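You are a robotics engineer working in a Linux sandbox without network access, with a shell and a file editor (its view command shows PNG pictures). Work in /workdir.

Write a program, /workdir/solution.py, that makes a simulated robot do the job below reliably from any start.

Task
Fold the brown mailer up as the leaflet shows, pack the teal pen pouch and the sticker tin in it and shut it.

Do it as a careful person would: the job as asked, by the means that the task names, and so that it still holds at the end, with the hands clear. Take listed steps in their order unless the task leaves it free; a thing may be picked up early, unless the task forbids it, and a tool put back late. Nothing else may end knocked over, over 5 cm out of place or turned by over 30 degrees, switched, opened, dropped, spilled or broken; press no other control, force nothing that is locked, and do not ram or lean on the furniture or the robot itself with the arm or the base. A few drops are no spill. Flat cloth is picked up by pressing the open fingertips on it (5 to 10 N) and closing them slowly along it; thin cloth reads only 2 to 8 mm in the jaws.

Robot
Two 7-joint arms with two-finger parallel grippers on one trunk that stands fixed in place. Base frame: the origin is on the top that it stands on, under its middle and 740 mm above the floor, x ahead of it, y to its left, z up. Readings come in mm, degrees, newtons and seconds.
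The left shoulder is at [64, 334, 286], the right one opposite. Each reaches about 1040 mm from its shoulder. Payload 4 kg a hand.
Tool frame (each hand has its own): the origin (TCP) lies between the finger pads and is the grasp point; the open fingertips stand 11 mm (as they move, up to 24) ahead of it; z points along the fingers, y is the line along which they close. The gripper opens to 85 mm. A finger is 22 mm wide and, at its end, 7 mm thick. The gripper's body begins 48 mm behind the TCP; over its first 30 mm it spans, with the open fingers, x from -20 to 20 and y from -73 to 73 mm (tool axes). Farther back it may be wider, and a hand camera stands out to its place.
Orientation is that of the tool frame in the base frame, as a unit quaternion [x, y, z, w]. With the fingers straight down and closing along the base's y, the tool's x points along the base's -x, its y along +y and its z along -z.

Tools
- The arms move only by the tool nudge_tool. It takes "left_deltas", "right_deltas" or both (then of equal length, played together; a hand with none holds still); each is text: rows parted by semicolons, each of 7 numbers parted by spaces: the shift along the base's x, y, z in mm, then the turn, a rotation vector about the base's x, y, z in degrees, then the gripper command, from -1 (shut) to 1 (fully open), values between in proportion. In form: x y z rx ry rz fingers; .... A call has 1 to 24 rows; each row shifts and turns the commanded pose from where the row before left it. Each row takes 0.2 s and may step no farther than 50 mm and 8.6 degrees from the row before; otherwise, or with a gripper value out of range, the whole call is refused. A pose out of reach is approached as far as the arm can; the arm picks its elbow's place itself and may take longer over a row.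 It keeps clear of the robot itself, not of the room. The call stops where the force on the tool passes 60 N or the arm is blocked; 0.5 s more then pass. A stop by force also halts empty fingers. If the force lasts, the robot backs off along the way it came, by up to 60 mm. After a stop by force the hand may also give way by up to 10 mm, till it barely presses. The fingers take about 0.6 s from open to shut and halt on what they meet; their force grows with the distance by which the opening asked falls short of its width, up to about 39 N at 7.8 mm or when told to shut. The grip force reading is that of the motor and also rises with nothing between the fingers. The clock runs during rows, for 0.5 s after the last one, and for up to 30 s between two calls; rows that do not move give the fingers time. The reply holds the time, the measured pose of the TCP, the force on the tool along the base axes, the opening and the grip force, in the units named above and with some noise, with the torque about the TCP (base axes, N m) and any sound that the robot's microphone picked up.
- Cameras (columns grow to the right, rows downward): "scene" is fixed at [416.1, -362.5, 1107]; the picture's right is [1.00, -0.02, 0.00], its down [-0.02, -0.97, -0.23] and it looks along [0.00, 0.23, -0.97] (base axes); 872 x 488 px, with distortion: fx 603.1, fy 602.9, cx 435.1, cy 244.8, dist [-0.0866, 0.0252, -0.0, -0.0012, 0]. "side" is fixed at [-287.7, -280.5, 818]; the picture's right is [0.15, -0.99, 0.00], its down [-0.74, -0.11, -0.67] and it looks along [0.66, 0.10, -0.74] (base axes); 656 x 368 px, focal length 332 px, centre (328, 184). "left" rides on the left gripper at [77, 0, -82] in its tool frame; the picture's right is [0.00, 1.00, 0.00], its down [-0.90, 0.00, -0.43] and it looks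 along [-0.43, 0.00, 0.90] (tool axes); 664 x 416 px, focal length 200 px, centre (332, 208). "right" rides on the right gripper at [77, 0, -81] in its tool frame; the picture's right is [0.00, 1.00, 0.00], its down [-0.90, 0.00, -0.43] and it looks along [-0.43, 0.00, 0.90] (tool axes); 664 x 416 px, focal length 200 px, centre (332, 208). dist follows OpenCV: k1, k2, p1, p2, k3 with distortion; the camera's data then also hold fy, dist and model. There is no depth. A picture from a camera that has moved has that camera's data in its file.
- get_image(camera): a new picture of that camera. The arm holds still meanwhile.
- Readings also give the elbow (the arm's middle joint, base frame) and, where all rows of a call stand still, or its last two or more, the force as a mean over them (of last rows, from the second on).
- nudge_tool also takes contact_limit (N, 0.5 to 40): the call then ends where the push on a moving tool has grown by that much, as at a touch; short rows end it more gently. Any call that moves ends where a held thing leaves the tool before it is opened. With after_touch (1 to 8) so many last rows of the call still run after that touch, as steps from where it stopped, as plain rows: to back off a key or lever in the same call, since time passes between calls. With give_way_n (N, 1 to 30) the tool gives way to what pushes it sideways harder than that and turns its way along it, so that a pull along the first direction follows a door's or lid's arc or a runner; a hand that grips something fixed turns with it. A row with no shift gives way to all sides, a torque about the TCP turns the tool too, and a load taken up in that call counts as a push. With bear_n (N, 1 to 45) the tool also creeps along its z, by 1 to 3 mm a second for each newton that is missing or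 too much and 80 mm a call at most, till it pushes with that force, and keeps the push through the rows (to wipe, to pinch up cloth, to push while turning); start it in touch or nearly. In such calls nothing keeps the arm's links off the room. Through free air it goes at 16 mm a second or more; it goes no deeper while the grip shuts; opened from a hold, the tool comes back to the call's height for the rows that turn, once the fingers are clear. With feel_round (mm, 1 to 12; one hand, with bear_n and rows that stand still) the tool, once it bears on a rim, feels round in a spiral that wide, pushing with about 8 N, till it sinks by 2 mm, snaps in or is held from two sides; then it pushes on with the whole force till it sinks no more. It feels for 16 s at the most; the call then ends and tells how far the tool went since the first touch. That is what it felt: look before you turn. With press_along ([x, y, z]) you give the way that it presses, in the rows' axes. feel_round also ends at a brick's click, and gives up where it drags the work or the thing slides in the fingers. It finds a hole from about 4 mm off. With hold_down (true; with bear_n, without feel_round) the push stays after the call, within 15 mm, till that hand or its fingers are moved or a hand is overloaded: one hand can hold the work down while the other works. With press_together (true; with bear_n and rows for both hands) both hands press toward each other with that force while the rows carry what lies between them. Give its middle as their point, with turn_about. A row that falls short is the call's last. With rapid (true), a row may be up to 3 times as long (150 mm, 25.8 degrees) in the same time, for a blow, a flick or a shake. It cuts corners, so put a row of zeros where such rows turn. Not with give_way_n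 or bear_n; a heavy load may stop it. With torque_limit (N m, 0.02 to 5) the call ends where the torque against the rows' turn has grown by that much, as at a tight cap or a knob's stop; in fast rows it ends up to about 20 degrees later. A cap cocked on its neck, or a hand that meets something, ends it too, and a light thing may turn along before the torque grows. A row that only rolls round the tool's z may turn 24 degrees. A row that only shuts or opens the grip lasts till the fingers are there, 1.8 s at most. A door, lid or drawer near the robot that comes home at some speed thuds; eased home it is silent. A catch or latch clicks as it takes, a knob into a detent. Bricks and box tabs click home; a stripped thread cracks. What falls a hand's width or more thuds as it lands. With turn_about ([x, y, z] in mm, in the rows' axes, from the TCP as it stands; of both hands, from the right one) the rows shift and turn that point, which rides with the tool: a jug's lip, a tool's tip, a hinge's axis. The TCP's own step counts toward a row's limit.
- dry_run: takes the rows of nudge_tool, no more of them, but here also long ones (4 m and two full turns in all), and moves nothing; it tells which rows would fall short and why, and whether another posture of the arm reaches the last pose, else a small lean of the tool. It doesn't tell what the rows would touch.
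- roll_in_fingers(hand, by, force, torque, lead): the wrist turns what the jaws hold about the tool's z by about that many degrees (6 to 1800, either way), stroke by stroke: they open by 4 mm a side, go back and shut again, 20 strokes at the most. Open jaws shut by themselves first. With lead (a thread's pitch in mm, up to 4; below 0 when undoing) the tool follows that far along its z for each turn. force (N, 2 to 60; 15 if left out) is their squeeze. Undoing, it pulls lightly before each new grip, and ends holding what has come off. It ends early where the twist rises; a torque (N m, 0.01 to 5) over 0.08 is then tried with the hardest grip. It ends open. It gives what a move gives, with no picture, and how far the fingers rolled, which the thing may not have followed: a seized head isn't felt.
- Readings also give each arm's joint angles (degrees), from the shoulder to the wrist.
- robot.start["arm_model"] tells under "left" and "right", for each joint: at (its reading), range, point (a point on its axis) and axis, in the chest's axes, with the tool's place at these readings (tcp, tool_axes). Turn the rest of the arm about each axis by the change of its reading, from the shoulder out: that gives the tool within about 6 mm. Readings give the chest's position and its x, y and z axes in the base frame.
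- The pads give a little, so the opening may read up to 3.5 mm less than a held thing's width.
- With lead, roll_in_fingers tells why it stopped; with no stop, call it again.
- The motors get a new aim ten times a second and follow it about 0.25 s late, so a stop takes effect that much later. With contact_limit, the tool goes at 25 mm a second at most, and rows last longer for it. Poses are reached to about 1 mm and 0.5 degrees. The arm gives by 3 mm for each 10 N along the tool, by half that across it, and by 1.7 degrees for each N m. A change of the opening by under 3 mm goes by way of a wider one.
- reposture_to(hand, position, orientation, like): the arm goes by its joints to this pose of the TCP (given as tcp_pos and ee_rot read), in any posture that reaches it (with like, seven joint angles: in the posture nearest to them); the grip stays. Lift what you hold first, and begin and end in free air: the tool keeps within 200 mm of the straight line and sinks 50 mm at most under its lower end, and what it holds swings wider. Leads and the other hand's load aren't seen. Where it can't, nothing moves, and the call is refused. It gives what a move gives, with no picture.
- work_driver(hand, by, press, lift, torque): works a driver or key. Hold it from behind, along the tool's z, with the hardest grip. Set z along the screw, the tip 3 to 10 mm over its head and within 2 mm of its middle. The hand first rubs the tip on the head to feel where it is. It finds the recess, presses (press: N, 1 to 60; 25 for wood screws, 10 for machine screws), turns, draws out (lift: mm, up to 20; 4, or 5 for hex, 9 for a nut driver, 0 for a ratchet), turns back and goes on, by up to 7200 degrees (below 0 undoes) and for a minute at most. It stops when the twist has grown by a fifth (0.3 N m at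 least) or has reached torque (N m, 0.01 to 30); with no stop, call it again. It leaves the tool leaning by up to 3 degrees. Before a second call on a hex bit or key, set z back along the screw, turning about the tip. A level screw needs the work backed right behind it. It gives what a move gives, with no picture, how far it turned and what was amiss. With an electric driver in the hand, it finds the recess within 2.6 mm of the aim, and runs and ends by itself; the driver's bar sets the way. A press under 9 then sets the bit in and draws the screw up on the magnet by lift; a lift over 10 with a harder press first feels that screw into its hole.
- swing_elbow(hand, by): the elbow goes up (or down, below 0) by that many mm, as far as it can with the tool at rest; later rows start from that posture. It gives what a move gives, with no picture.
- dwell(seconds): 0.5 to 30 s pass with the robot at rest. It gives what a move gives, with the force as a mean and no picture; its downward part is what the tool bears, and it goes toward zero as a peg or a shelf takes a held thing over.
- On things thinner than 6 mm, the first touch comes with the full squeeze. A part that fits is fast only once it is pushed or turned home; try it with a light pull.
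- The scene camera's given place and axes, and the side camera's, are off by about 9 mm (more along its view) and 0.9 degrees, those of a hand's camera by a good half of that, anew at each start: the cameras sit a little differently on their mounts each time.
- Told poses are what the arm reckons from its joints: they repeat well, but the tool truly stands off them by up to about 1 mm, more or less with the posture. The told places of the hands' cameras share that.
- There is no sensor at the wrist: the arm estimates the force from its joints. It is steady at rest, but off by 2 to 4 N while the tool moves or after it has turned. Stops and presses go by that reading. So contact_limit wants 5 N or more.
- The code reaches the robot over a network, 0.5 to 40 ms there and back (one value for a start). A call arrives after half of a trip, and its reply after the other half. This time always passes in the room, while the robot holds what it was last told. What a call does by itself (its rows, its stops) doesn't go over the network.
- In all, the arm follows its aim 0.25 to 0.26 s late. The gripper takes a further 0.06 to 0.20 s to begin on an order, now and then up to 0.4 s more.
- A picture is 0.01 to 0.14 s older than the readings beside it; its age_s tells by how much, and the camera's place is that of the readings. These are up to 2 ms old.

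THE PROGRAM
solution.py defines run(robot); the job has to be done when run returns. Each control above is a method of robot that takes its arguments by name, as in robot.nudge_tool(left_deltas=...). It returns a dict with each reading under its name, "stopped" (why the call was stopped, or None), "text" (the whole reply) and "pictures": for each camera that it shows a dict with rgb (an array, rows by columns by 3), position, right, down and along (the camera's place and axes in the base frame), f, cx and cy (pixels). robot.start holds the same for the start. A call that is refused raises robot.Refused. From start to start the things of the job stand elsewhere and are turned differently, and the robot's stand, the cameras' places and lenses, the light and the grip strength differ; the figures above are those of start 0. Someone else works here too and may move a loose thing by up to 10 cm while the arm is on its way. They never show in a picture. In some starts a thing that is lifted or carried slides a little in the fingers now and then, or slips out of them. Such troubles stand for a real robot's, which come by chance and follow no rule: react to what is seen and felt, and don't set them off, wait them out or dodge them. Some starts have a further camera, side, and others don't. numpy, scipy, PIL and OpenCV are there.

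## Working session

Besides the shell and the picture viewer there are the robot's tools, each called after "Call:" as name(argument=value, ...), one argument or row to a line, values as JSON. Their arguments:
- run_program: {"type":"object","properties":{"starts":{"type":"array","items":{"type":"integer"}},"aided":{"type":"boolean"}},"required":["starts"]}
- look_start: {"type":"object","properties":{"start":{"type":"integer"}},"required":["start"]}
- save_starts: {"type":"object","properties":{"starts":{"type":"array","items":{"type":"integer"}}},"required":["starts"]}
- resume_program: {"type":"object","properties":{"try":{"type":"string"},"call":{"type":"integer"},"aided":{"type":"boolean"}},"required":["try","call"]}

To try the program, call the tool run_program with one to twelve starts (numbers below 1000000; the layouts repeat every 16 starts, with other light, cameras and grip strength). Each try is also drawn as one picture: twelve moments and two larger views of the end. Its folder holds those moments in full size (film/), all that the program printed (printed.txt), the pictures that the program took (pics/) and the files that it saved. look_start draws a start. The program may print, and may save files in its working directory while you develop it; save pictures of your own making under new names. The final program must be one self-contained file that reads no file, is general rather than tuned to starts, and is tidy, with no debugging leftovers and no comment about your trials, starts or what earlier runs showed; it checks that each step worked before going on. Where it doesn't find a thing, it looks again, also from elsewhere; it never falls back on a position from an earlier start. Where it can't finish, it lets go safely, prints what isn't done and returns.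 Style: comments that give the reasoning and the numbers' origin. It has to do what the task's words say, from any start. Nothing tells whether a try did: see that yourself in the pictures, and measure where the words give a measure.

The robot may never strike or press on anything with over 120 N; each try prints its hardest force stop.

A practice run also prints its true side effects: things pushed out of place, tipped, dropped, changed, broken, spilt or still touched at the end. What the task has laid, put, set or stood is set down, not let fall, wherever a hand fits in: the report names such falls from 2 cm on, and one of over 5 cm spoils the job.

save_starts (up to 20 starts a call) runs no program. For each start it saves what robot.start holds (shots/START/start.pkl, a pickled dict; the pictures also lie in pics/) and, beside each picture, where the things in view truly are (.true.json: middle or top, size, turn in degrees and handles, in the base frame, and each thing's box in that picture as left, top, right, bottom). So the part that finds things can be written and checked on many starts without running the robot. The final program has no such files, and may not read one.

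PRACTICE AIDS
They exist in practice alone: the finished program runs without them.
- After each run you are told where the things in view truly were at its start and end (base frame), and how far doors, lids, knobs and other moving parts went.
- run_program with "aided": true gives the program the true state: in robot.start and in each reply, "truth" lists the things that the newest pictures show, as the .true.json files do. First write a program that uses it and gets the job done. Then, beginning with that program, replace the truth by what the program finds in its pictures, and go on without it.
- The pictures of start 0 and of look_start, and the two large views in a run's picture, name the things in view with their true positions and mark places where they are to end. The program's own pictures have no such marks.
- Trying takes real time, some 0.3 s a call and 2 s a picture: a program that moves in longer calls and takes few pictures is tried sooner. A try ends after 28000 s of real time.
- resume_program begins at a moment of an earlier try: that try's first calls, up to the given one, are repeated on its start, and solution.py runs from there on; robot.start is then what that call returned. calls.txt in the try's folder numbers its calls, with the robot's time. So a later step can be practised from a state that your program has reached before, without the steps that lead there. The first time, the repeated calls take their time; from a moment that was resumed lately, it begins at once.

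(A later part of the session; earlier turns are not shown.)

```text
truly, parts that move: brown mailer left inner wall turns from 90 (shut) to 0 (open) degrees: 0 at the start, 0 to 0 on the way, 0 at the end; brown mailer left front ear turns from 90 (shut) to 0 (open) degrees: -0 at the start, -0 to -0 on the way, -0 at the end; brown mailer left wall top turns from 90 (shut) to 0 (open) degrees: 0 at the start, 0 to 0 on the way, 0 at the end; brown mailer left outer wall turns from 90 (shut) to 0 (open) degrees: -0 at the start, -0 to -0 on the way, -0 at the end; brown mailer left back ear turns from 90 (shut) to 0 (open) degrees: 0 at the start, 0 to 0 on the way, 0 at the end; brown mailer front wall turns from 90 (shut) to 0 (open) degrees: 0 at the start, 0 to 0 on the way, 0 at the end; brown mailer right front ear turns from 90 (shut) to 0 (open) degrees: -0 at the start, -0 to -0 on the way, -0 at the end; brown mailer left lid wing turns from 90 (shut) to 0 (open) degrees: 0 at the start, 0 to 0 on the way, 0 at the end
uch 25 [35 -1 30] w52 t0 [35  0 30] w52 t0 [35  0 30] w52 t0
tin 42 [ 2  0 21] w50 t0 [ 3  0 21] w50 t0 [ 2  0 20] w50 t0
uch 59 [ 0  0 21] w52 t1 [-1  0 21] w52 t1 [-1  0 22] w52 t1
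tin 76 [ 1  0 22] w50 t0 [ 0  0 21] w50 t0 [ 0 -1 20] w50 t0

start 105: the program ran to its end; ended at 80 s after 74 calls; force stops 0; side effects: none; picture: runs/038_start105/film.png
truly, at the start (base frame, mm): brown mailer middle [217.0, -244.0, 2.0], turned 80.0 degrees; teal pen pouch middle [206.0, -594.0, 11.0], turned -146.0 degrees; brown mailer inside top [213.0, -244.0, 3.0], turned 80.0 degrees; sticker tin middle [109.0, 46.0, 9.0], turned -131.0 degrees; brown mailer right front ear middle [323.0, -141.0, 2.0], turned to -0.0 degrees (shut 90.0, open 0.0); brown mailer right inner wall middle [252.0, -48.0, 2.0], turned to 0.0 degrees (shut 90.0, open 0.0); brown mailer right wall top middle [246.0, -82.0, 2.0], turned to 0.0 degrees (shut 90.0, open 0.0); brown mailer right outer wall middle [239.0, -116.0, 2.0], turned to -0.0 degrees (shut 90.0, open 0.0); brown mailer left inner wall middle [182.0, -440.0, 2.0], turned to 0.0 degrees (shut 90.0, open 0.0); brown mailer front wall middle [303.0, -260.0, 2.0], turned to 0.0 degrees (shut 90.0, open 0.0)
truly, at the end (base frame, mm): brown mailer middle [217.0, -244.0, 2.0], turned 80.0 degrees; teal pen pouch middle [290.0, -712.0, 11.0], turned 180.0 degrees; brown mailer inside top [213.0, -244.0, 3.0], turned 80.0 degrees; sticker tin middle [326.0, 228.0, 9.0], turned -160.0 degrees; brown mailer right inner wall middle [252.0, -48.0, 2.0], turned to 0.0 degrees (shut 90.0, open 0.0); brown mailer left inner wall middle [182.0, -440.0, 2.0], turned to 0.0 degrees (shut 90.0, open 0.0); brown mailer right wall top middle [246.0, -82.0, 2.0], turned to 0.0 degrees (shut 90.0, open 0.0); brown mailer left wall top middle [188.0, -407.0, 2.0], turned to 0.0 degrees (shut 90.0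, open 0.0); brown mailer left front ear middle [281.0, -378.0, 2.0], turned to -0.0 degrees (shut 90.0, open 0.0); brown mailer right outer wall middle [239.0, -116.0, 2.0], turned to -0.0 degrees (shut 90.0, open 0.0); brown mailer left outer wall middle [194.0, -372.0, 2.0], turned to -0.0 degrees (shut 90.0, open 0.0); brown mailer right front ear middle [323.0, -141.0, 2.0], turned to -0.0 degrees (shut 90.0, open 0.0); brown mailer right back ear middle [152.0, -111.0, 2.0], turned to 0.0 degrees (shut 90.0, open 0.0); brown mailer left back ear middle [110.0, -347.0, 2.0], turned to 0.0 degrees (shut 90.0, open 0.0); brown mailer right lid wing middle [64.0, -105.0, 2.0], turned to 0.0 degrees (shut 90.0, open 0.0)
truly, parts that move: brown mailer right front ear turns from 90 (shut) to 0 (open) degrees: -0 at the start, -0 to -0 on the way, -0 at the end; brown mailer right inner wall turns from 90 (shut) to 0 (open) degrees: 0 at the start, 0 to 0 on the way, 0 at the end; brown mailer right wall top turns from 90 (shut) to 0 (open) degrees: 0 at the start, 0 to 0 on the way, 0 at the end; brown mailer right outer wall turns from 90 (shut) to 0 (open) degrees: -0 at the start, -0 to -0 on the way, -0 at the end; brown mailer left inner wall turns from 90 (shut) to 0 (open) degrees: 0 at the start, 0 to 0 on the way, 0 at the end; brown mailer front wall turns from 90 (shut) to 0 (open) degrees: 0 at the start, 0 to 0 on the way, 0 at the end; brown mailer left front ear turns from 90 (shut) to 0 (open) degrees: -0 at the start, -0 to -0 on the way, -0 at the end; brown mailer left wall top turns from 90 (shut) to 0 (open) degrees: 0 at the start, 0 to 0 on the way, 0 at the end
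uch 23 [ 0  0 22] w53 t1 [ 1  0 21] w53 t1 [ 0 -1 22] w53 t1
tin 40 [ 1  0 22] w50 t0 [ 1  0 21] w50 t0 [ 1  0 21] w50 t0
uch 57 [-1  0 21] w52 t1 [-2  0 20] w52 t1 [-2  0 21] w52 t1
tin 74 [ 2  0 21] w50 t0 [ 2  0 21] w50 t0 [ 2  0 21] w50 t0

start 107: the program ran to its end; ended at 110 s after 80 calls; force stops 0; side effects: none; picture: runs/038_start107/film.png
truly, at the start (base frame, mm): brown mailer middle [254.0, -154.0, 2.0], turned 115.0 degrees; teal pen pouch middle [228.0, -517.0, 11.0], turned -48.0 degrees; brown mailer inside top [250.0, -155.0, 3.0], turned 115.0 degrees; sticker tin middle [145.0, 171.0, 9.0], turned 133.0 degrees; brown mailer front wall middle [333.0, -117.0, 2.0], turned to 0.0 degrees (shut 90.0, open 0.0); brown mailer right front ear middle [282.0, -8.0, 2.0], turned to -0.0 degrees (shut 90.0, open 0.0); brown mailer right outer wall middle [199.0, -35.0, 2.0], turned to -0.0 degrees (shut 90.0, open 0.0); brown mailer left front ear middle [383.0, -226.0, 2.0], turned to -0.0 degrees (shut 90.0, open 0.0); brown mailer right wall top middle [184.0, -4.0, 2.0], turned to 0.0 degrees (shut 90.0, open 0.0); brown mailer right inner wall middle [170.0, 27.0, 2.0], turned to 0.0 degrees (shut 90.0, open 0.0); brown mailer left outer wall middle [308.0, -272.0, 2.0], turned to -0.0 degrees (shut 90.0, open 0.0); brown mailer right back ear middle [125.0, -81.0, 2.0], turned to 0.0 degrees (shut 90.0, open 0.0); brown mailer back wall middle [174.0, -190.0, 2.0], turned to -0.0 degrees (shut 90.0, open 0.0); brown mailer left inner wall middle [337.0, -334.0, 2.0], turned to 0.0 degrees (shut 90.0, open 0.0); brown mailer left wall top middle [323.0, -303.0, 2.0], turned to 0.0 degrees (shut 90.0, open 0.0);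 brown mailer left back ear middle [225.0, -299.0, 2.0], turned to 0.0 degrees (shut 90.0, open 0.0)
truly, at the end (base frame, mm): brown mailer middle [254.0, -154.0, 2.0], turned 115.0 degrees; teal pen pouch middle [325.0, -502.0, 11.0], turned 180.0 degrees; brown mailer inside top [250.0, -155.0, 3.0], turned 115.0 degrees; sticker tin middle [327.0, 301.0, 9.0], turned -79.0 degrees; brown mailer left inner wall middle [337.0, -334.0, 2.0], turned to 0.0 degrees (shut 90.0, open 0.0); brown mailer left wall top middle [323.0, -303.0, 2.0], turned to 0.0 degrees (shut 90.0, open 0.0); brown mailer left back ear middle [225.0, -299.0, 2.0], turned to 0.0 degrees (shut 90.0, open 0.0); brown mailer left outer wall middle [308.0, -272.0, 2.0], turned to -0.0 degrees (shut 90.0, open 0.0); brown mailer left lid wing middle [141.0, -327.0, 2.0], turned to 0.0 degrees (shut 90.0, open 0.0); brown mailer left front ear middle [383.0, -226.0, 2.0], turned to -0.0 degrees (shut 90.0, open 0.0); brown mailer right front ear middle [282.0, -8.0, 2.0], turned to -0.0 degrees (shut 90.0, open 0.0); brown mailer right inner wall middle [170.0, 27.0, 2.0], turned to 0.0 degrees (shut 90.0, open 0.0); brown mailer right wall top middle [184.0, -4.0, 2.0], turned to 0.0 degrees (shut 90.0, open 0.0); brown mailer back wall middle [174.0, -190.0, 2.0], turned to -0.0 degrees (shut 90.0, open 0.0); brown mailer lid middle [95.0, -227.0, 2.0], turned to -0.0 degrees (shut 90.0, open 0.0); brown mailer right outer wall middle [199.0, -35.0, 2.0], turned to -0.0 degrees (shut 90.0, open 0.0)
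truly, parts that move: brown mailer front wall turns from 90 (shut) to 0 (open) degrees: 0 at the start, 0 to 0 on the way, 0 at the end; brown mailer right front ear turns from 90 (shut) to 0 (open) degrees: -0 at the start, -0 to -0 on the way, -0 at the end; brown mailer right outer wall turns from 90 (shut) to 0 (open) degrees: -0 at the start, -0 to -0 on the way, -0 at the end; brown mailer left front ear turns from 90 (shut) to 0 (open) degrees: -0 at the start, -0 to -0 on the way, -0 at the end; brown mailer right wall top turns from 90 (shut) to 0 (open) degrees: 0 at the start, 0 to 0 on the way, 0 at the end; brown mailer right inner wall turns from 90 (shut) to 0 (open) degrees: 0 at the start, 0 to 0 on the way, 0 at the end; brown mailer left outer wall turns from 90 (shut) to 0 (open) degrees: -0 at the start, -0 to -0 on the way, -0 at the end; brown mailer right back ear turns from 90 (shut) to 0 (open) degrees: 0 at the start, 0 to 0 on the way, 0 at the end
uch 24 [-3 -1 25] w52 t0 [-5  0 25] w52 t0 [-4  1 25] w52 t0
tin 43 [ 0  0 19] w50 t0 [ 0 -1 18] w50 t0 [ 0 -1 18] w50 t0
uch 62 [-3  1 20] w52 t3 [-3  0 21] w52 t3 [-3  0 21] w52 t3
tin 80 [ 2  0 20] w50 t0 [ 2  0 20] w50 t1 [ 2  0 20] w50 t0

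start 109: the program ran to its end; ended at 88 s after 76 calls; force stops 0; side effects: none; picture: runs/038_start109/film.png
truly, at the start (base frame, mm): brown mailer middle [232.0, -146.0, 2.0], turned 102.0 degrees; teal pen pouch middle [177.0, -606.0, 11.0], turned -32.0 degrees; brown mailer inside top [228.0, -147.0, 3.0], turned 102.0 degrees; sticker tin middle [120.0, 110.0, 9.0], turned 75.0 degrees; brown mailer right front ear middle [292.0, -11.0, 2.0], turned to -0.0 degrees (shut 90.0, open 0.0); brown mailer front wall middle [318.0, -128.0, 2.0], turned to 0.0 degrees (shut 90.0, open 0.0); brown mailer right outer wall middle [205.0, -19.0, 2.0], turned to -0.0 degrees (shut 90.0, open 0.0); brown mailer right wall top middle [198.0, 15.0, 2.0], turned to 0.0 degrees (shut 90.0, open 0.0); brown mailer left front ear middle [342.0, -246.0, 2.0], turned to -0.0 degrees (shut 90.0, open 0.0); brown mailer right inner wall middle [190.0, 48.0, 2.0], turned to 0.0 degrees (shut 90.0, open 0.0); brown mailer right back ear middle [122.0, -47.0, 2.0], turned to 0.0 degrees (shut 90.0, open 0.0); brown mailer left outer wall middle [259.0, -274.0, 2.0], turned to -0.0 degrees (shut 90.0, open 0.0); brown mailer back wall middle [146.0, -165.0, 2.0], turned to -0.0 degrees (shut 90.0, open 0.0); brown mailer left wall top middle [266.0, -308.0, 2.0], turned to 0.0 degrees (shut 90.0, open 0.0); brown mailer left back ear middle [172.0, -282.0, 2.0], turned to 0.0 degrees (shut 90.0, open 0.0); brown mailer left inner wall middle [273.0, -341.0, 2.0], turned to 0.0 degrees (shut 90.0, open 0.0)
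truly, at the end (base frame, mm): brown mailer middle [232.0, -146.0, 2.0], turned 102.0 degrees; teal pen pouch middle [151.0, -678.0, 11.0], turned 180.0 degrees; brown mailer inside top [228.0, -147.0, 3.0], turned 102.0 degrees; sticker tin middle [293.0, 301.0, 9.0], turned -175.0 degrees; brown mailer right inner wall middle [190.0, 48.0, 2.0], turned to 0.0 degrees (shut 90.0, open 0.0); brown mailer right wall top middle [198.0, 15.0, 2.0], turned to 0.0 degrees (shut 90.0, open 0.0); brown mailer right front ear middle [292.0, -11.0, 2.0], turned to -0.0 degrees (shut 90.0, open 0.0); brown mailer right outer wall middle [205.0, -19.0, 2.0], turned to -0.0 degrees (shut 90.0, open 0.0); brown mailer left front ear middle [342.0, -246.0, 2.0], turned to -0.0 degrees (shut 90.0, open 0.0); brown mailer right back ear middle [122.0, -47.0, 2.0], turned to 0.0 degrees (shut 90.0, open 0.0); brown mailer left outer wall middle [259.0, -274.0, 2.0], turned to -0.0 degrees (shut 90.0, open 0.0); brown mailer left wall top middle [266.0, -308.0, 2.0], turned to 0.0 degrees (shut 90.0, open 0.0); brown mailer left inner wall middle [273.0, -341.0, 2.0], turned to 0.0 degrees (shut 90.0, open 0.0); brown mailer front wall middle [318.0, -128.0, 2.0], turned to 0.0 degrees (shut 90.0, open 0.0)
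truly, parts that move: brown mailer right front ear turns from 90 (shut) to 0 (open) degrees: -0 at the start, -0 to -0 on the way, -0 at the end; brown mailer front wall turns from 90 (shut) to 0 (open) degrees: 0 at the start, 0 to 0 on the way, 0 at the end; brown mailer right outer wall turns from 90 (shut) to 0 (open) degrees: -0 at the start, -0 to -0 on the way, -0 at the end; brown mailer right wall top turns from 90 (shut) to 0 (open) degrees: 0 at the start, 0 to 0 on the way, 0 at the end; brown mailer left front ear turns from 90 (shut) to 0 (open) degrees: -0 at the start, -0 to -0 on the way, -0 at the end; brown mailer right inner wall turns from 90 (shut) to 0 (open) degrees: 0 at the start, 0 to 0 on the way, 0 at the end; brown mailer right back ear turns from 90 (shut) to 0 (open) degrees: 0 at the start, 0 to 0 on the way, 0 at the end; brown mailer left outer wall turns from 90 (shut) to 0 (open) degrees: -0 at the start, -0 to -0 on the way, -0 at the end
uch 25 [-3  0 20] w52 t0 [-2 -1 20] w52 t1 [-2 -1 20] w52 t1
tin 42 [ 2  0 20] w50 t0 [ 2 -1 21] w50 t0 [ 2 -1 20] w50 t0
uch 59 [-1  0 19] w52 t1 [-1 -1 37] w41 t0 the pen pouch is not in the fingers
tin 76 [ 2 -1 21] w50 t0 [ 4 -1 21] w50 t0 [ 3  0 20] w50 t0

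start 110: the program ran to its end; ended at 92 s after 73 calls; force stops 0; side effects: none; picture: runs/038_start110/film.png
truly, at the start (base frame, mm): brown mailer middle [138.0, 160.0, 2.0], turned 129.0 degrees; teal pen pouch middle [72.0, 545.0, 11.0], turned 164.0 degrees; brown mailer inside top [135.0, 157.0, 3.0], turned 129.0 degrees; sticker tin middle [37.0, -133.0, 9.0], turned -142.0 degrees; mailer leaflet middle [454.0, 195.0, 133.0], turned -73.0 degrees; brown mailer left front ear middle [281.0, 122.0, 2.0], turned to -0.0 degrees (shut 90.0, open 0.0); brown mailer left inner wall middle [264.0, 6.0, 2.0], turned to 0.0 degrees (shut 90.0, open 0.0); brown mailer left wall top middle [242.0, 32.0, 2.0], turned to 0.0 degrees (shut 90.0, open 0.0); brown mailer left outer wall middle [220.0, 59.0, 2.0], turned to -0.0 degrees (shut 90.0, open 0.0); brown mailer front wall middle [206.0, 215.0, 2.0], turned to 0.0 degrees (shut 90.0, open 0.0); brown mailer left back ear middle [147.0, 12.0, 2.0], turned to 0.0 degrees (shut 90.0, open 0.0); brown mailer back wall middle [70.0, 104.0, 2.0], turned to -0.0 degrees (shut 90.0, open 0.0); brown mailer left lid wing middle [72.0, -36.0, 2.0], turned to 0.0 degrees (shut 90.0, open 0.0); brown mailer right front ear middle [129.0, 308.0, 2.0], turned to -0.0 degrees (shut 90.0, open 0.0); brown mailer lid middle [3.0, 50.0, 2.0], turned to -0.0 degrees (shut 90.0, open 0.0); brown mailer right outer wall middle [56.0, 261.0, 2.0], turned to -0.0 degrees (shut 90.0, open 0.0)
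truly, at the end (base frame, mm): brown mailer middle [138.0, 160.0, 2.0], turned 129.0 degrees; teal pen pouch middle [323.0, 651.0, 11.0], turned 180.0 degrees; brown mailer inside top [135.0, 157.0, 3.0], turned 129.0 degrees; sticker tin middle [184.0, -119.0, 9.0], turned -152.0 degrees; brown mailer left back ear middle [147.0, 12.0, 2.0], turned to 0.0 degrees (shut 90.0, open 0.0); brown mailer left lid wing middle [72.0, -36.0, 2.0], turned to 0.0 degrees (shut 90.0, open 0.0); brown mailer left inner wall middle [264.0, 6.0, 2.0], turned to 0.0 degrees (shut 90.0, open 0.0); brown mailer left wall top middle [242.0, 32.0, 2.0], turned to 0.0 degrees (shut 90.0, open 0.0); brown mailer left outer wall middle [220.0, 59.0, 2.0], turned to -0.0 degrees (shut 90.0, open 0.0); brown mailer lid middle [3.0, 50.0, 2.0], turned to -0.0 degrees (shut 90.0, open 0.0); brown mailer back wall middle [70.0, 104.0, 2.0], turned to -0.0 degrees (shut 90.0, open 0.0); brown mailer left front ear middle [281.0, 122.0, 2.0], turned to -0.0 degrees (shut 90.0, open 0.0); brown mailer tuck flap middle [-61.0, -3.0, 2.0], turned to -0.0 degrees (shut 90.0, open 0.0); brown mailer front wall middle [206.0, 215.0, 2.0], turned to 0.0 degrees (shut 90.0, open 0.0); brown mailer right lid wing middle [-67.0, 135.0, 2.0], turned to 0.0 degrees (shut 90.0, open 0.0); brown mailer right back ear middle [-5.0, 198.0, 2.0], turned to 0.0 degrees (shut 90.0, open 0.0)
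truly, parts that move: brown mailer left front ear turns from 90 (shut) to 0 (open) degrees: -0 at the start, -0 to -0 on the way, -0 at the end; brown mailer left inner wall turns from 90 (shut) to 0 (open) degrees: 0 at the start, 0 to 0 on the way, 0 at the end; brown mailer left wall top turns from 90 (shut) to 0 (open) degrees: 0 at the start, 0 to 0 on the way, 0 at the end; brown mailer left outer wall turns from 90 (shut) to 0 (open) degrees: -0 at the start, -0 to -0 on the way, -0 at the end; brown mailer front wall turns from 90 (shut) to 0 (open) degrees: 0 at the start, 0 to 0 on the way, 0 at the end; brown mailer left back ear turns from 90 (shut) to 0 (open) degrees: 0 at the start, 0 to 0 on the way, 0 at the end; brown mailer back wall turns from 90 (shut) to 0 (open) degrees: -0 at the start, -0 to -0 on the way, -0 at the end; brown mailer left lid wing turns from 90 (shut) to 0 (open) degrees: 0 at the start, 0 to 0 on the way, 0 at the end
uch 24 [ 1  0 22] w52 t0 [ 2 -1 22] w52 t1 [ 1 -1 22] w52 t0
tin 37 the sticker tin is not where it was
uch 54 [ 1 -1 21] w52 t0 [ 0 -1 21] w52 t0 [ 0 -1 21] w52 t0
tin 73 [ 1  1 21] w50 t0 [ 1  1 21] w50 t0 [ 1  1 21] w50 t0

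start 111: the program ran to its end; ended at 97 s after 76 calls; force stops 0; side effects: none; picture: runs/038_start111/film.png
truly, at the start (base frame, mm): brown mailer middle [253.0, 16.0, 2.0], turned 121.0 degrees; teal pen pouch middle [186.0, -298.0, 11.0], turned 10.0 degrees; brown mailer inside top [250.0, 13.0, 3.0], turned 121.0 degrees; sticker tin middle [270.0, 236.0, 9.0], turned 99.0 degrees; brown mailer front wall middle [328.0, 61.0, 2.0], turned to 0.0 degrees (shut 90.0, open 0.0); brown mailer right front ear middle [265.0, 163.0, 2.0], turned to -0.0 degrees (shut 90.0, open 0.0); brown mailer left inner wall middle [356.0, -155.0, 2.0], turned to 0.0 degrees (shut 90.0, open 0.0); brown mailer left front ear middle [389.0, -42.0, 2.0], turned to -0.0 degrees (shut 90.0, open 0.0); brown mailer left wall top middle [338.0, -126.0, 2.0], turned to 0.0 degrees (shut 90.0, open 0.0); brown mailer right outer wall middle [186.0, 127.0, 2.0], turned to -0.0 degrees (shut 90.0, open 0.0); brown mailer right wall top middle [168.0, 157.0, 2.0], turned to 0.0 degrees (shut 90.0, open 0.0); brown mailer left outer wall middle [320.0, -96.0, 2.0], turned to -0.0 degrees (shut 90.0, open 0.0); brown mailer right inner wall middle [150.0, 186.0, 2.0], turned to 0.0 degrees (shut 90.0, open 0.0); brown mailer left back ear middle [241.0, -132.0, 2.0], turned to 0.0 degrees (shut 90.0, open 0.0); brown mailer back wall middle [178.0, -30.0, 2.0], turned to -0.0 degrees (shut 90.0, open 0.0); brown mailer right back ear middle [117.0, 73.0, 2.0], turned to 0.0 degrees (shut 90.0, open 0.0)
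truly, at the end (base frame, mm): brown mailer middle [253.0, 16.0, 2.0], turned 121.0 degrees; teal pen pouch middle [238.0, -329.0, 11.0], turned -7.0 degrees; brown mailer inside top [250.0, 13.0, 3.0], turned 121.0 degrees; sticker tin middle [324.0, 298.0, 9.0], turned -142.0 degrees; brown mailer right front ear middle [265.0, 163.0, 2.0], turned to -0.0 degrees (shut 90.0, open 0.0); brown mailer right inner wall middle [150.0, 186.0, 2.0], turned to 0.0 degrees (shut 90.0, open 0.0); brown mailer right wall top middle [168.0, 157.0, 2.0], turned to 0.0 degrees (shut 90.0, open 0.0); brown mailer right outer wall middle [186.0, 127.0, 2.0], turned to -0.0 degrees (shut 90.0, open 0.0); brown mailer front wall middle [328.0, 61.0, 2.0], turned to 0.0 degrees (shut 90.0, open 0.0); brown mailer right back ear middle [117.0, 73.0, 2.0], turned to 0.0 degrees (shut 90.0, open 0.0); brown mailer left front ear middle [389.0, -42.0, 2.0], turned to -0.0 degrees (shut 90.0, open 0.0); brown mailer back wall middle [178.0, -30.0, 2.0], turned to -0.0 degrees (shut 90.0, open 0.0); brown mailer left inner wall middle [356.0, -155.0, 2.0], turned to 0.0 degrees (shut 90.0, open 0.0); brown mailer right lid wing middle [46.0, 19.0, 2.0], turned to 0.0 degrees (shut 90.0, open 0.0); brown mailer left outer wall middle [320.0, -96.0, 2.0], turned to -0.0 degrees (shut 90.0, open 0.0); brown mailer left wall top middle [338.0, -126.0, 2.0], turned to 0.0 degrees (shut 90.0, open 0.0)
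truly, parts that move: brown mailer front wall turns from 90 (shut) to 0 (open) degrees: 0 at the start, 0 to 0 on the way, 0 at the end; brown mailer right front ear turns from 90 (shut) to 0 (open) degrees: -0 at the start, -0 to -0 on the way, -0 at the end; brown mailer left inner wall turns from 90 (shut) to 0 (open) degrees: 0 at the start, 0 to 0 on the way, 0 at the end; brown mailer left front ear turns from 90 (shut) to 0 (open) degrees: -0 at the start, -0 to -0 on the way, -0 at the end; brown mailer left wall top turns from 90 (shut) to 0 (open) degrees: 0 at the start, 0 to 0 on the way, 0 at the end; brown mailer right outer wall turns from 90 (shut) to 0 (open) degrees: -0 at the start, -0 to -0 on the way, -0 at the end; brown mailer right wall top turns from 90 (shut) to 0 (open) degrees: 0 at the start, 0 to 0 on the way, 0 at the end; brown mailer left outer wall turns from 90 (shut) to 0 (open) degrees: -0 at the start, -0 to -0 on the way, -0 at the end
uch 26 [34  0 30] w52 t1 [-76  62  17] w0 t0 the pen pouch is not in the fingers
tin 43 [ 2  0 21] w50 t0 [ 1  0 21] w50 t1 [ 1  0 21] w50 t0
uch 59 [ 9 19 37] w0 t0 the pen pouch is not in the fingers
tin 76 [ 0  0 22] w50 t0 [-1  0 21] w50 t0 [-2  0 21] w50 t0

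start 113: the program ran to its end; ended at 100 s after 79 calls; force stops 0; side effects: none; picture: runs/038_start113/film.png
truly, at the start (base frame, mm): brown mailer middle [252.0, -183.0, 2.0], turned 125.0 degrees; teal pen pouch middle [182.0, -568.0, 11.0], turned -44.0 degrees; brown mailer inside top [249.0, -186.0, 3.0], turned 125.0 degrees; sticker tin middle [260.0, 86.0, 9.0], turned 59.0 degrees; brown mailer front wall middle [324.0, -133.0, 2.0], turned to 0.0 degrees (shut 90.0, open 0.0); brown mailer left front ear middle [392.0, -233.0, 2.0], turned to -0.0 degrees (shut 90.0, open 0.0); brown mailer right front ear middle [255.0, -35.0, 2.0], turned to -0.0 degrees (shut 90.0, open 0.0)
truly, at the end (base frame, mm): brown mailer middle [252.0, -183.0, 2.0], turned 125.0 degrees; teal pen pouch middle [324.0, -539.0, 11.0], turned 30.0 degrees; brown mailer inside top [249.0, -186.0, 3.0], turned 125.0 degrees; sticker tin middle [290.0, 91.0, 9.0], turned -1.0 degrees; brown mailer right front ear middle [255.0, -35.0, 2.0], turned to -0.0 degrees (shut 90.0, open 0.0); brown mailer right inner wall middle [139.0, -20.0, 2.0], turned to 0.0 degrees (shut 90.0, open 0.0); brown mailer right wall top middle [158.0, -48.0, 2.0], turned to 0.0 degrees (shut 90.0, open 0.0); brown mailer left inner wall middle [366.0, -347.0, 2.0], turned to -0.0 degrees (shut 90.0, open 0.0); brown mailer right outer wall middle [178.0, -77.0, 2.0], turned to -0.0 degrees (shut 90.0, open 0.0); brown mailer left back ear middle [250.0, -331.0, 2.0], turned to 0.0 degrees (shut 90.0, open 0.0); brown mailer left wall top middle [346.0, -319.0, 2.0], turned to -0.0 degrees (shut 90.0, open 0.0); brown mailer left lid wing middle [172.0, -374.0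, 2.0], turned to 0.0 degrees (shut 90.0, open 0.0); brown mailer front wall middle [324.0, -133.0, 2.0], turned to 0.0 degrees (shut 90.0, open 0.0); brown mailer left outer wall middle [326.0, -290.0, 2.0], turned to -0.0 degrees (shut 90.0, open 0.0); brown mailer right back ear middle [113.0, -134.0, 2.0], turned to 0.0 degrees (shut 90.0, open 0.0); brown mailer left front ear middle [392.0, -233.0, 2.0], turned to -0.0 degrees (shut 90.0, open 0.0)
truly, parts that move: brown mailer front wall turns from 90 (shut) to 0 (open) degrees: 0 at the start, 0 to 0 on the way, 0 at the end; brown mailer left front ear turns from 90 (shut) to 0 (open) degrees: -0 at the start, -0 to -0 on the way, -0 at the end; brown mailer right front ear turns from 90 (shut) to 0 (open) degrees: -0 at the start, -0 to -0 on the way, -0 at the end; brown mailer left outer wall turns from 90 (shut) to 0 (open) degrees: -0 at the start, -0 to -0 on the way, -0 at the end; brown mailer left wall top turns from 90 (shut) to 0 (open) degrees: -0 at the start, -0 to -0 on the way, -0 at the end; brown mailer left inner wall turns from 90 (shut) to 0 (open) degrees: -0 at the start, -0 to -0 on the way, -0 at the end; brown mailer left back ear turns from 90 (shut) to 0 (open) degrees: 0 at the start, 0 to 0 on the way, 0 at the end; brown mailer back wall turns from 90 (shut) to 0 (open) degrees: -0 at the start, -0 to -0 on the way, -0 at the end
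uch 24 [-1  0 21] w52 t0 [-1 -1 20] w52 t1 [-2  0 21] w52 t0
tin 44 [-1  0 19] w50 t0 [ 0  0 20] w50 t0 [-1  0 19] w50 t0
uch 62 [-2  0 20] w52 t1 [-1  0 19] w52 t1 [-2  0 20] w52 t1
tin 79 [ 0  0 21] w50 t0 [ 1 -1 22] w50 t0 [ 1 -1 21] w50 t0

start 114: the program ran to its end; ended at 101 s after 80 calls; force stops 0; side effects: none; picture: runs/038_start114/film.png
truly, at the start (base frame, mm): brown mailer middle [248.0, 216.0, 2.0], turned 168.0 degrees; teal pen pouch middle [652.0, 155.0, 11.0], turned -116.0 degrees; brown mailer inside top [247.0, 213.0, 3.0], turned 168.0 degrees; sticker tin middle [17.0, 133.0, 9.0], turned 137.0 degrees; brown mailer left back ear middle [347.0, 106.0, 2.0], turned to 0.0 degrees (shut 90.0, open 0.0); brown mailer left lid wing middle [318.0, 22.0, 2.0], turned to 0.0 degrees (shut 90.0, open 0.0); mailer leaflet middle [304.0, -178.0, 133.0], turned -180.0 degrees; brown mailer left wall top middle [409.0, 181.0, 2.0], turned to 0.0 degrees (shut 90.0, open 0.0); brown mailer left outer wall middle [375.0, 188.0, 2.0], turned to -0.0 degrees (shut 90.0, open 0.0); brown mailer left inner wall middle [442.0, 174.0, 2.0], turned to 0.0 degrees (shut 90.0, open 0.0); brown mailer lid middle [210.0, 46.0, 2.0], turned to -0.0 degrees (shut 90.0, open 0.0); brown mailer back wall middle [229.0, 130.0, 2.0], turned to -0.0 degrees (shut 90.0, open 0.0); brown mailer tuck flap middle [193.0, -35.0, 2.0], turned to -0.0 degrees (shut 90.0, open 0.0); brown mailer left front ear middle [384.0, 275.0, 2.0], turned to -0.0 degrees (shut 90.0, open 0.0); brown mailer front wall middle [267.0, 302.0, 2.0], turned to 0.0 degrees (shut 90.0, open 0.0); brown mailer right lid wing middle [103.0, 69.0, 2.0], turned to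 0.0 degrees (shut 90.0, open 0.0)
truly, at the end (base frame, mm): brown mailer middle [248.0, 216.0, 2.0], turned 168.0 degrees; teal pen pouch middle [639.0, 161.0, 11.0], turned -90.0 degrees; brown mailer inside top [247.0, 213.0, 3.0], turned 168.0 degrees; sticker tin middle [570.0, 55.0, 9.0], turned -44.0 degrees; brown mailer left inner wall middle [442.0, 174.0, 2.0], turned to 0.0 degrees (shut 90.0, open 0.0); brown mailer left wall top middle [409.0, 181.0, 2.0], turned to 0.0 degrees (shut 90.0, open 0.0); mailer leaflet middle [304.0, -178.0, 133.0], turned -180.0 degrees; brown mailer left back ear middle [347.0, 106.0, 2.0], turned to 0.0 degrees (shut 90.0, open 0.0); brown mailer left outer wall middle [375.0, 188.0, 2.0], turned to -0.0 degrees (shut 90.0, open 0.0); brown mailer left lid wing middle [318.0, 22.0, 2.0], turned to 0.0 degrees (shut 90.0, open 0.0); brown mailer tuck flap middle [193.0, -35.0, 2.0], turned to -0.0 degrees (shut 90.0, open 0.0); brown mailer lid middle [210.0, 46.0, 2.0], turned to -0.0 degrees (shut 90.0, open 0.0); brown mailer left front ear middle [384.0, 275.0, 2.0], turned to -0.0 degrees (shut 90.0, open 0.0); brown mailer right lid wing middle [103.0, 69.0, 2.0], turned to 0.0 degrees (shut 90.0, open 0.0); brown mailer back wall middle [229.0, 130.0, 2.0], turned to -0.0 degrees (shut 90.0, open 0.0); brown mailer right back ear middle [112.0, 158.0, 2.0], turned to 0.0 degrees (shut 90.0, open 0.0)
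truly, parts that move: brown mailer left back ear turns from 90 (shut) to 0 (open) degrees: 0 at the start, 0 to 0 on the way, 0 at the end; brown mailer left lid wing turns from 90 (shut) to 0 (open) degrees: 0 at the start, 0 to 0 on the way, 0 at the end; brown mailer left wall top turns from 90 (shut) to 0 (open) degrees: 0 at the start, 0 to 0 on the way, 0 at the end; brown mailer left outer wall turns from 90 (shut) to 0 (open) degrees: -0 at the start, -0 to -0 on the way, -0 at the end; brown mailer left inner wall turns from 90 (shut) to 0 (open) degrees: 0 at the start, 0 to 0 on the way, 0 at the end; brown mailer lid turns from 90 (shut) to 0 (open) degrees: -0 at the start, -0 to -0 on the way, -0 at the end; brown mailer back wall turns from 90 (shut) to 0 (open) degrees: -0 at the start, -0 to -0 on the way, -0 at the end; brown mailer tuck flap turns from 90 (shut) to 0 (open) degrees: -0 at the start, -0 to -0 on the way, -0 at the end
uch 23 [-1  0 21] w52 t0 [-1  0 21] w52 t0 [ 0  0 21] w52 t0
tin 45 [ 2 -1 21] w50 t0 [ 3  0 21] w50 t0 [ 3  0 21] w50 t0
uch 63 [-1  0 20] w52 t1 [-1  0 19] w52 t1 [-1  0 19] w52 t1
tin 80 [-1  0 21] w50 t0 [-1  0 21] w50 t1 [ 0  0 21] w50 t1
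```

```bash
cd /workdir && ls && wc -l src/*.py && cat src/10_base.py src/20_blank.py
```

```text
__pycache__
data.py
dev.py
ed.py
fake.py
h_aided.py
h_resume.py
h_survey.py
kin.py
lg
lib.py
lo
mk
pics
pr
rooms.pkl
rooms2.pkl
runs
shots
sol.py
solution.py
src
start0
steps.py
t1.py
t2.py
v
viz.py
x.py
  125 src/10_base.py
  100 src/20_blank.py
  142 src/30_arms.py
  228 src/40_vision.py
  183 src/45_track.py
  236 src/50_plan.py
  301 src/60_stages.py
  409 src/70_job.py
 1724 total
"""Fold a roll-end mailer from its flat blank, pack a pouch and a tin, and shut it.

Card springs back, so every crease is overfolded until it stays near its final angle.
The work is cut into stages. Each is a list of hand moves written in the box's own frame;
a planner picks a place on the table where the stage suits the arms and the room, the box
is moved there, and the hand cameras measure the box's place and creases before and after.

Units are mm, degrees, newtons and seconds. Box frame: the origin is under the middle of
the floor panel, u runs along the box, v towards the lid, z up. The box is worked with its
lid towards the robot, so side +1 (+u) belongs to the left arm and side -1 to the right.
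"""
import re
from collections import namedtuple

import cv2
import numpy as np
from scipy import ndimage
from scipy.spatial.transform import Rotation

# ---------------------------------------------------------------------------- geometry

X, Y, Z = np.eye(3)
SIDES = (1, -1)
ARM = {1: "left", -1: "right"}


class Trouble(Exception):
    """A step did not work; the caller may try it again or give up."""


def vec(*values):
    return np.array(values, float)


def sin(degrees):
    return np.sin(np.radians(degrees))


def cos(degrees):
    return np.cos(np.radians(degrees))


def atan2(y, x):
    return np.degrees(np.arctan2(y, x))


def wrap(degrees):
    return (degrees + 180) % 360 - 180


def norm(v):
    return np.sqrt(np.einsum("...i,...i", v, v))


def unit(v):
    return v / np.maximum(norm(v), 1e-9)[..., None]


def rot(axis, degrees):
    return Rotation.from_rotvec(unit(axis) * degrees, degrees=True).as_matrix()


def span(first, last, step):
    """Evenly spaced values after `first` up to `last`, at most `step` apart."""
    return np.linspace(first, last, max(1, int(np.ceil(abs(last - first) / step))) + 1)[1:]


def grid(*axes):
    """Every combination of the axes' values, one per row."""
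    return np.stack(np.meshgrid(*axes, indexing="ij"), -1).reshape(-1, len(axes)).astype(float)


def placed(points, place):
    """Points (n, 3) of a thing that stands at place = (x, y, yaw), or at each of many places."""
    x, y, yaw = np.moveaxis(np.asarray(place, float), -1, 0)[..., None]
    u, v, z = np.asarray(points, float).T
    c, s = cos(yaw), sin(yaw)
    return np.stack(np.broadcast_arrays(x + c * u - s * v, y + s * u + c * v, z), -1)


def local(points, place):
    """The inverse of `placed`, for one place."""
    return (points - vec(place[0], place[1], 0)) @ rot(Z, place[2])


def tool_axes(z, x):
    """Tool orientation with the fingers along z and the camera on the side of x."""
    z = unit(z)
    x = unit(x - z * (x @ z))
    return np.c_[x, np.cross(z, x), z]


def tip_length(opening):
    """Fingertips ahead of the TCP: they swing on 57 mm links, from 24 shut to 11 open."""
    return np.sqrt(57.15 ** 2 - (opening / 2 - 5.5) ** 2) - 32.9


class Pose(namedtuple("Pose", "p R w")):
    """A hand's TCP, orientation and opening."""

    def jaws(self, opening):
        return self._replace(w=opening)

    def raised(self, height):
        return self._replace(p=self.p + height * Z)

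    def drawn(self, distance):
        """Drawn back along the fingers."""
        return self._replace(p=self.p - distance * self.R[:, 2])

    def at(self, place):
        """From the frame of a thing at `place` to the base frame."""
        return Pose(placed([self.p], place)[0], rot(Z, place[2]) @ self.R, self.w)

    def seen_from(self, place):
        return Pose(local(self.p, place), rot(Z, -place[2]) @ self.R, self.w)


def tip(u, v, z, cam=-90, lean=0, tilt=0, w=0, point=(0, 0)):
    """The pose that puts the middle of the fingertips, or `point` beside it (tool x, y), at
    u, v, z. The camera is on the side `cam`; the wrist leans towards -v and tilts towards +u."""
    R = rot(X, lean) @ rot(Y, tilt) @ tool_axes(-Z, vec(cos(cam), sin(cam), 0))
    return Pose(vec(u, v, z) - R @ vec(*point, tip_length(w)), R, w)


# ---------------------------------------------------------------------------- the mailer

# The die cut, measured on the flat blank. Creases lie in the middle of the 3 mm card.
HALF_CARD = 1.5
WALL_V, EAR_U, SIDE_U, WING_U = 56.6, 95, 98.3, 87  # creases, from the middle of the floor
WALL, LID = 62.9, 108.8  # height of a wall, depth of the lid
RIM_V = WALL_V + WALL
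EAR_END, SIDE_END = 146, 230

Panel = namedtuple("Panel", "parent outward crease outline")


def die_cut():
    """The panels by name, parents first. Outlines run along the cut edges and the creases."""
    def both_halves(half):
        return [(-u, v) for u, v in half[::-1]] + half

    notch = [(10 * sin(a), -RIM_V + 10 * cos(a)) for a in (15, 50, 90)]
    ear = [(EAR_U, 59.5), (EAR_END, 59.5), (EAR_END, 102), (120, 115.5), (EAR_U, 117.5)]
    wing = [(WING_U, 122), (104, 127), (120, 138), (133, 154), (141, 172), (141, 207),
            (WING_U, 225)]
    inner = [(168.1, 54), (SIDE_END, 51), (SIDE_END, 38), (232, 37), (232, 22), (SIDE_END, 21)]
    tuck_v = RIM_V + LID
    panels = {
        # The floor's angle is to the table: the lid's weight can tip it up about its back edge.
        "floor": Panel(None, -Y, -WALL_V, both_halves([(SIDE_U, -WALL_V), (SIDE_U, WALL_V)])),
        "front": Panel("floor", -Y, WALL_V,
                       both_halves(notch + [(EAR_U, -RIM_V), (EAR_U, -WALL_V)])),
        "back": Panel("floor", Y, WALL_V, both_halves([(EAR_U, WALL_V), (EAR_U, RIM_V)])),
        "lid": Panel("back", Y, RIM_V, both_halves([(WING_U, RIM_V), (WING_U, tuck_v)])),
        "tuck": Panel("lid", Y, tuck_v,
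                      both_halves([(83, tuck_v), (83, 266), (80, 276), (73, 283), (63, 286)])),
    }
    for s in SIDES:
        for name, parent, crease, outline in (
                ("front ear", "front", EAR_U, [(u, -v) for u, v in ear]),
                ("back ear", "back", EAR_U, ear),
                ("wing", "lid", WING_U, wing),
                ("outer", "floor", SIDE_U, [(SIDE_U, -58), (161.3, -58), (161.3, 58), (SIDE_U, 58)]),
                ("top", ("outer", s), 161.3, [(161.3, -58), (168.1, -58), (168.1, 58), (161.3, 58)]),
                ("inner", ("top", s), 168.1, inner + [(u, -v) for u, v in inner[::-1]])):
            panels[name, s] = Panel(parent, s * X, crease, [(s * u, v) for u, v in outline])
    return panels


PANELS = die_cut()
NAMES = list(PANELS)
FLAT = dict.fromkeys(NAMES, 0.0)


def label_map():
    """Each square mm of the flat blank, at [v + 300, u + 300], holds its panel's number."""
    labels = np.full((600, 600), -1, np.int32)
    for number, panel in enumerate(PANELS.values()):
        cv2.fillPoly(labels, [np.int32(np.round(panel.outline)) + 300], number)
    return labels


LABELS = label_map()


def panel_at(points):
    column, row = np.moveaxis(np.clip(points[..., :2] + 300.5, 0, 599).astype(int), -1, 0)
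    return LABELS[row, column]


def edge_samples(pitch=7):
    """Points along all panel outlines: panel number, place and outward direction."""
    samples = []
    for number, panel in enumerate(PANELS.values()):
        corners = np.c_[panel.outline, np.full(len(panel.outline), HALF_CARD)]
        sense = np.sign(cv2.contourArea(np.float32(panel.outline), True))
        for a, b in zip(corners, np.roll(corners, -1, 0)):
            count = int(round(norm(b - a) / pitch))
            samples += [(number, a + (b - a) * (k + 0.5) / count, sense * unit(np.cross(b - a, Z)))
                        for k in range(count)]
    return map(np.array, zip(*samples))


EDGE_PANEL, EDGE_POINT, EDGE_OUT = edge_samples()
EDGE_NEXT = panel_at(EDGE_POINT + 3 * EDGE_OUT)  # the panel across a crease or slit, else -1


def panel_frames(folds):
    """Rotations and shifts that take the panels from the flat blank to the folded box."""
    frames = {None: (np.eye(3), np.zeros(3))}
    for name, panel in PANELS.items():
        R, t = frames[panel.parent]
        turn = rot(np.cross(panel.outward, Z), folds[name])
        pivot = panel.crease * panel.outward + HALF_CARD * Z
        frames[name] = R @ turn, t + R @ (pivot - turn @ pivot)
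    return [np.array([frames[name][k] for name in NAMES]) for k in (0, 1)]


def box_edges(folds):
    """The edge samples of the folded box, in the box frame."""
    R, t = panel_frames(folds)
    return np.einsum("nij,nj->ni", R[EDGE_PANEL], EDGE_POINT) + t[EDGE_PANEL]
```

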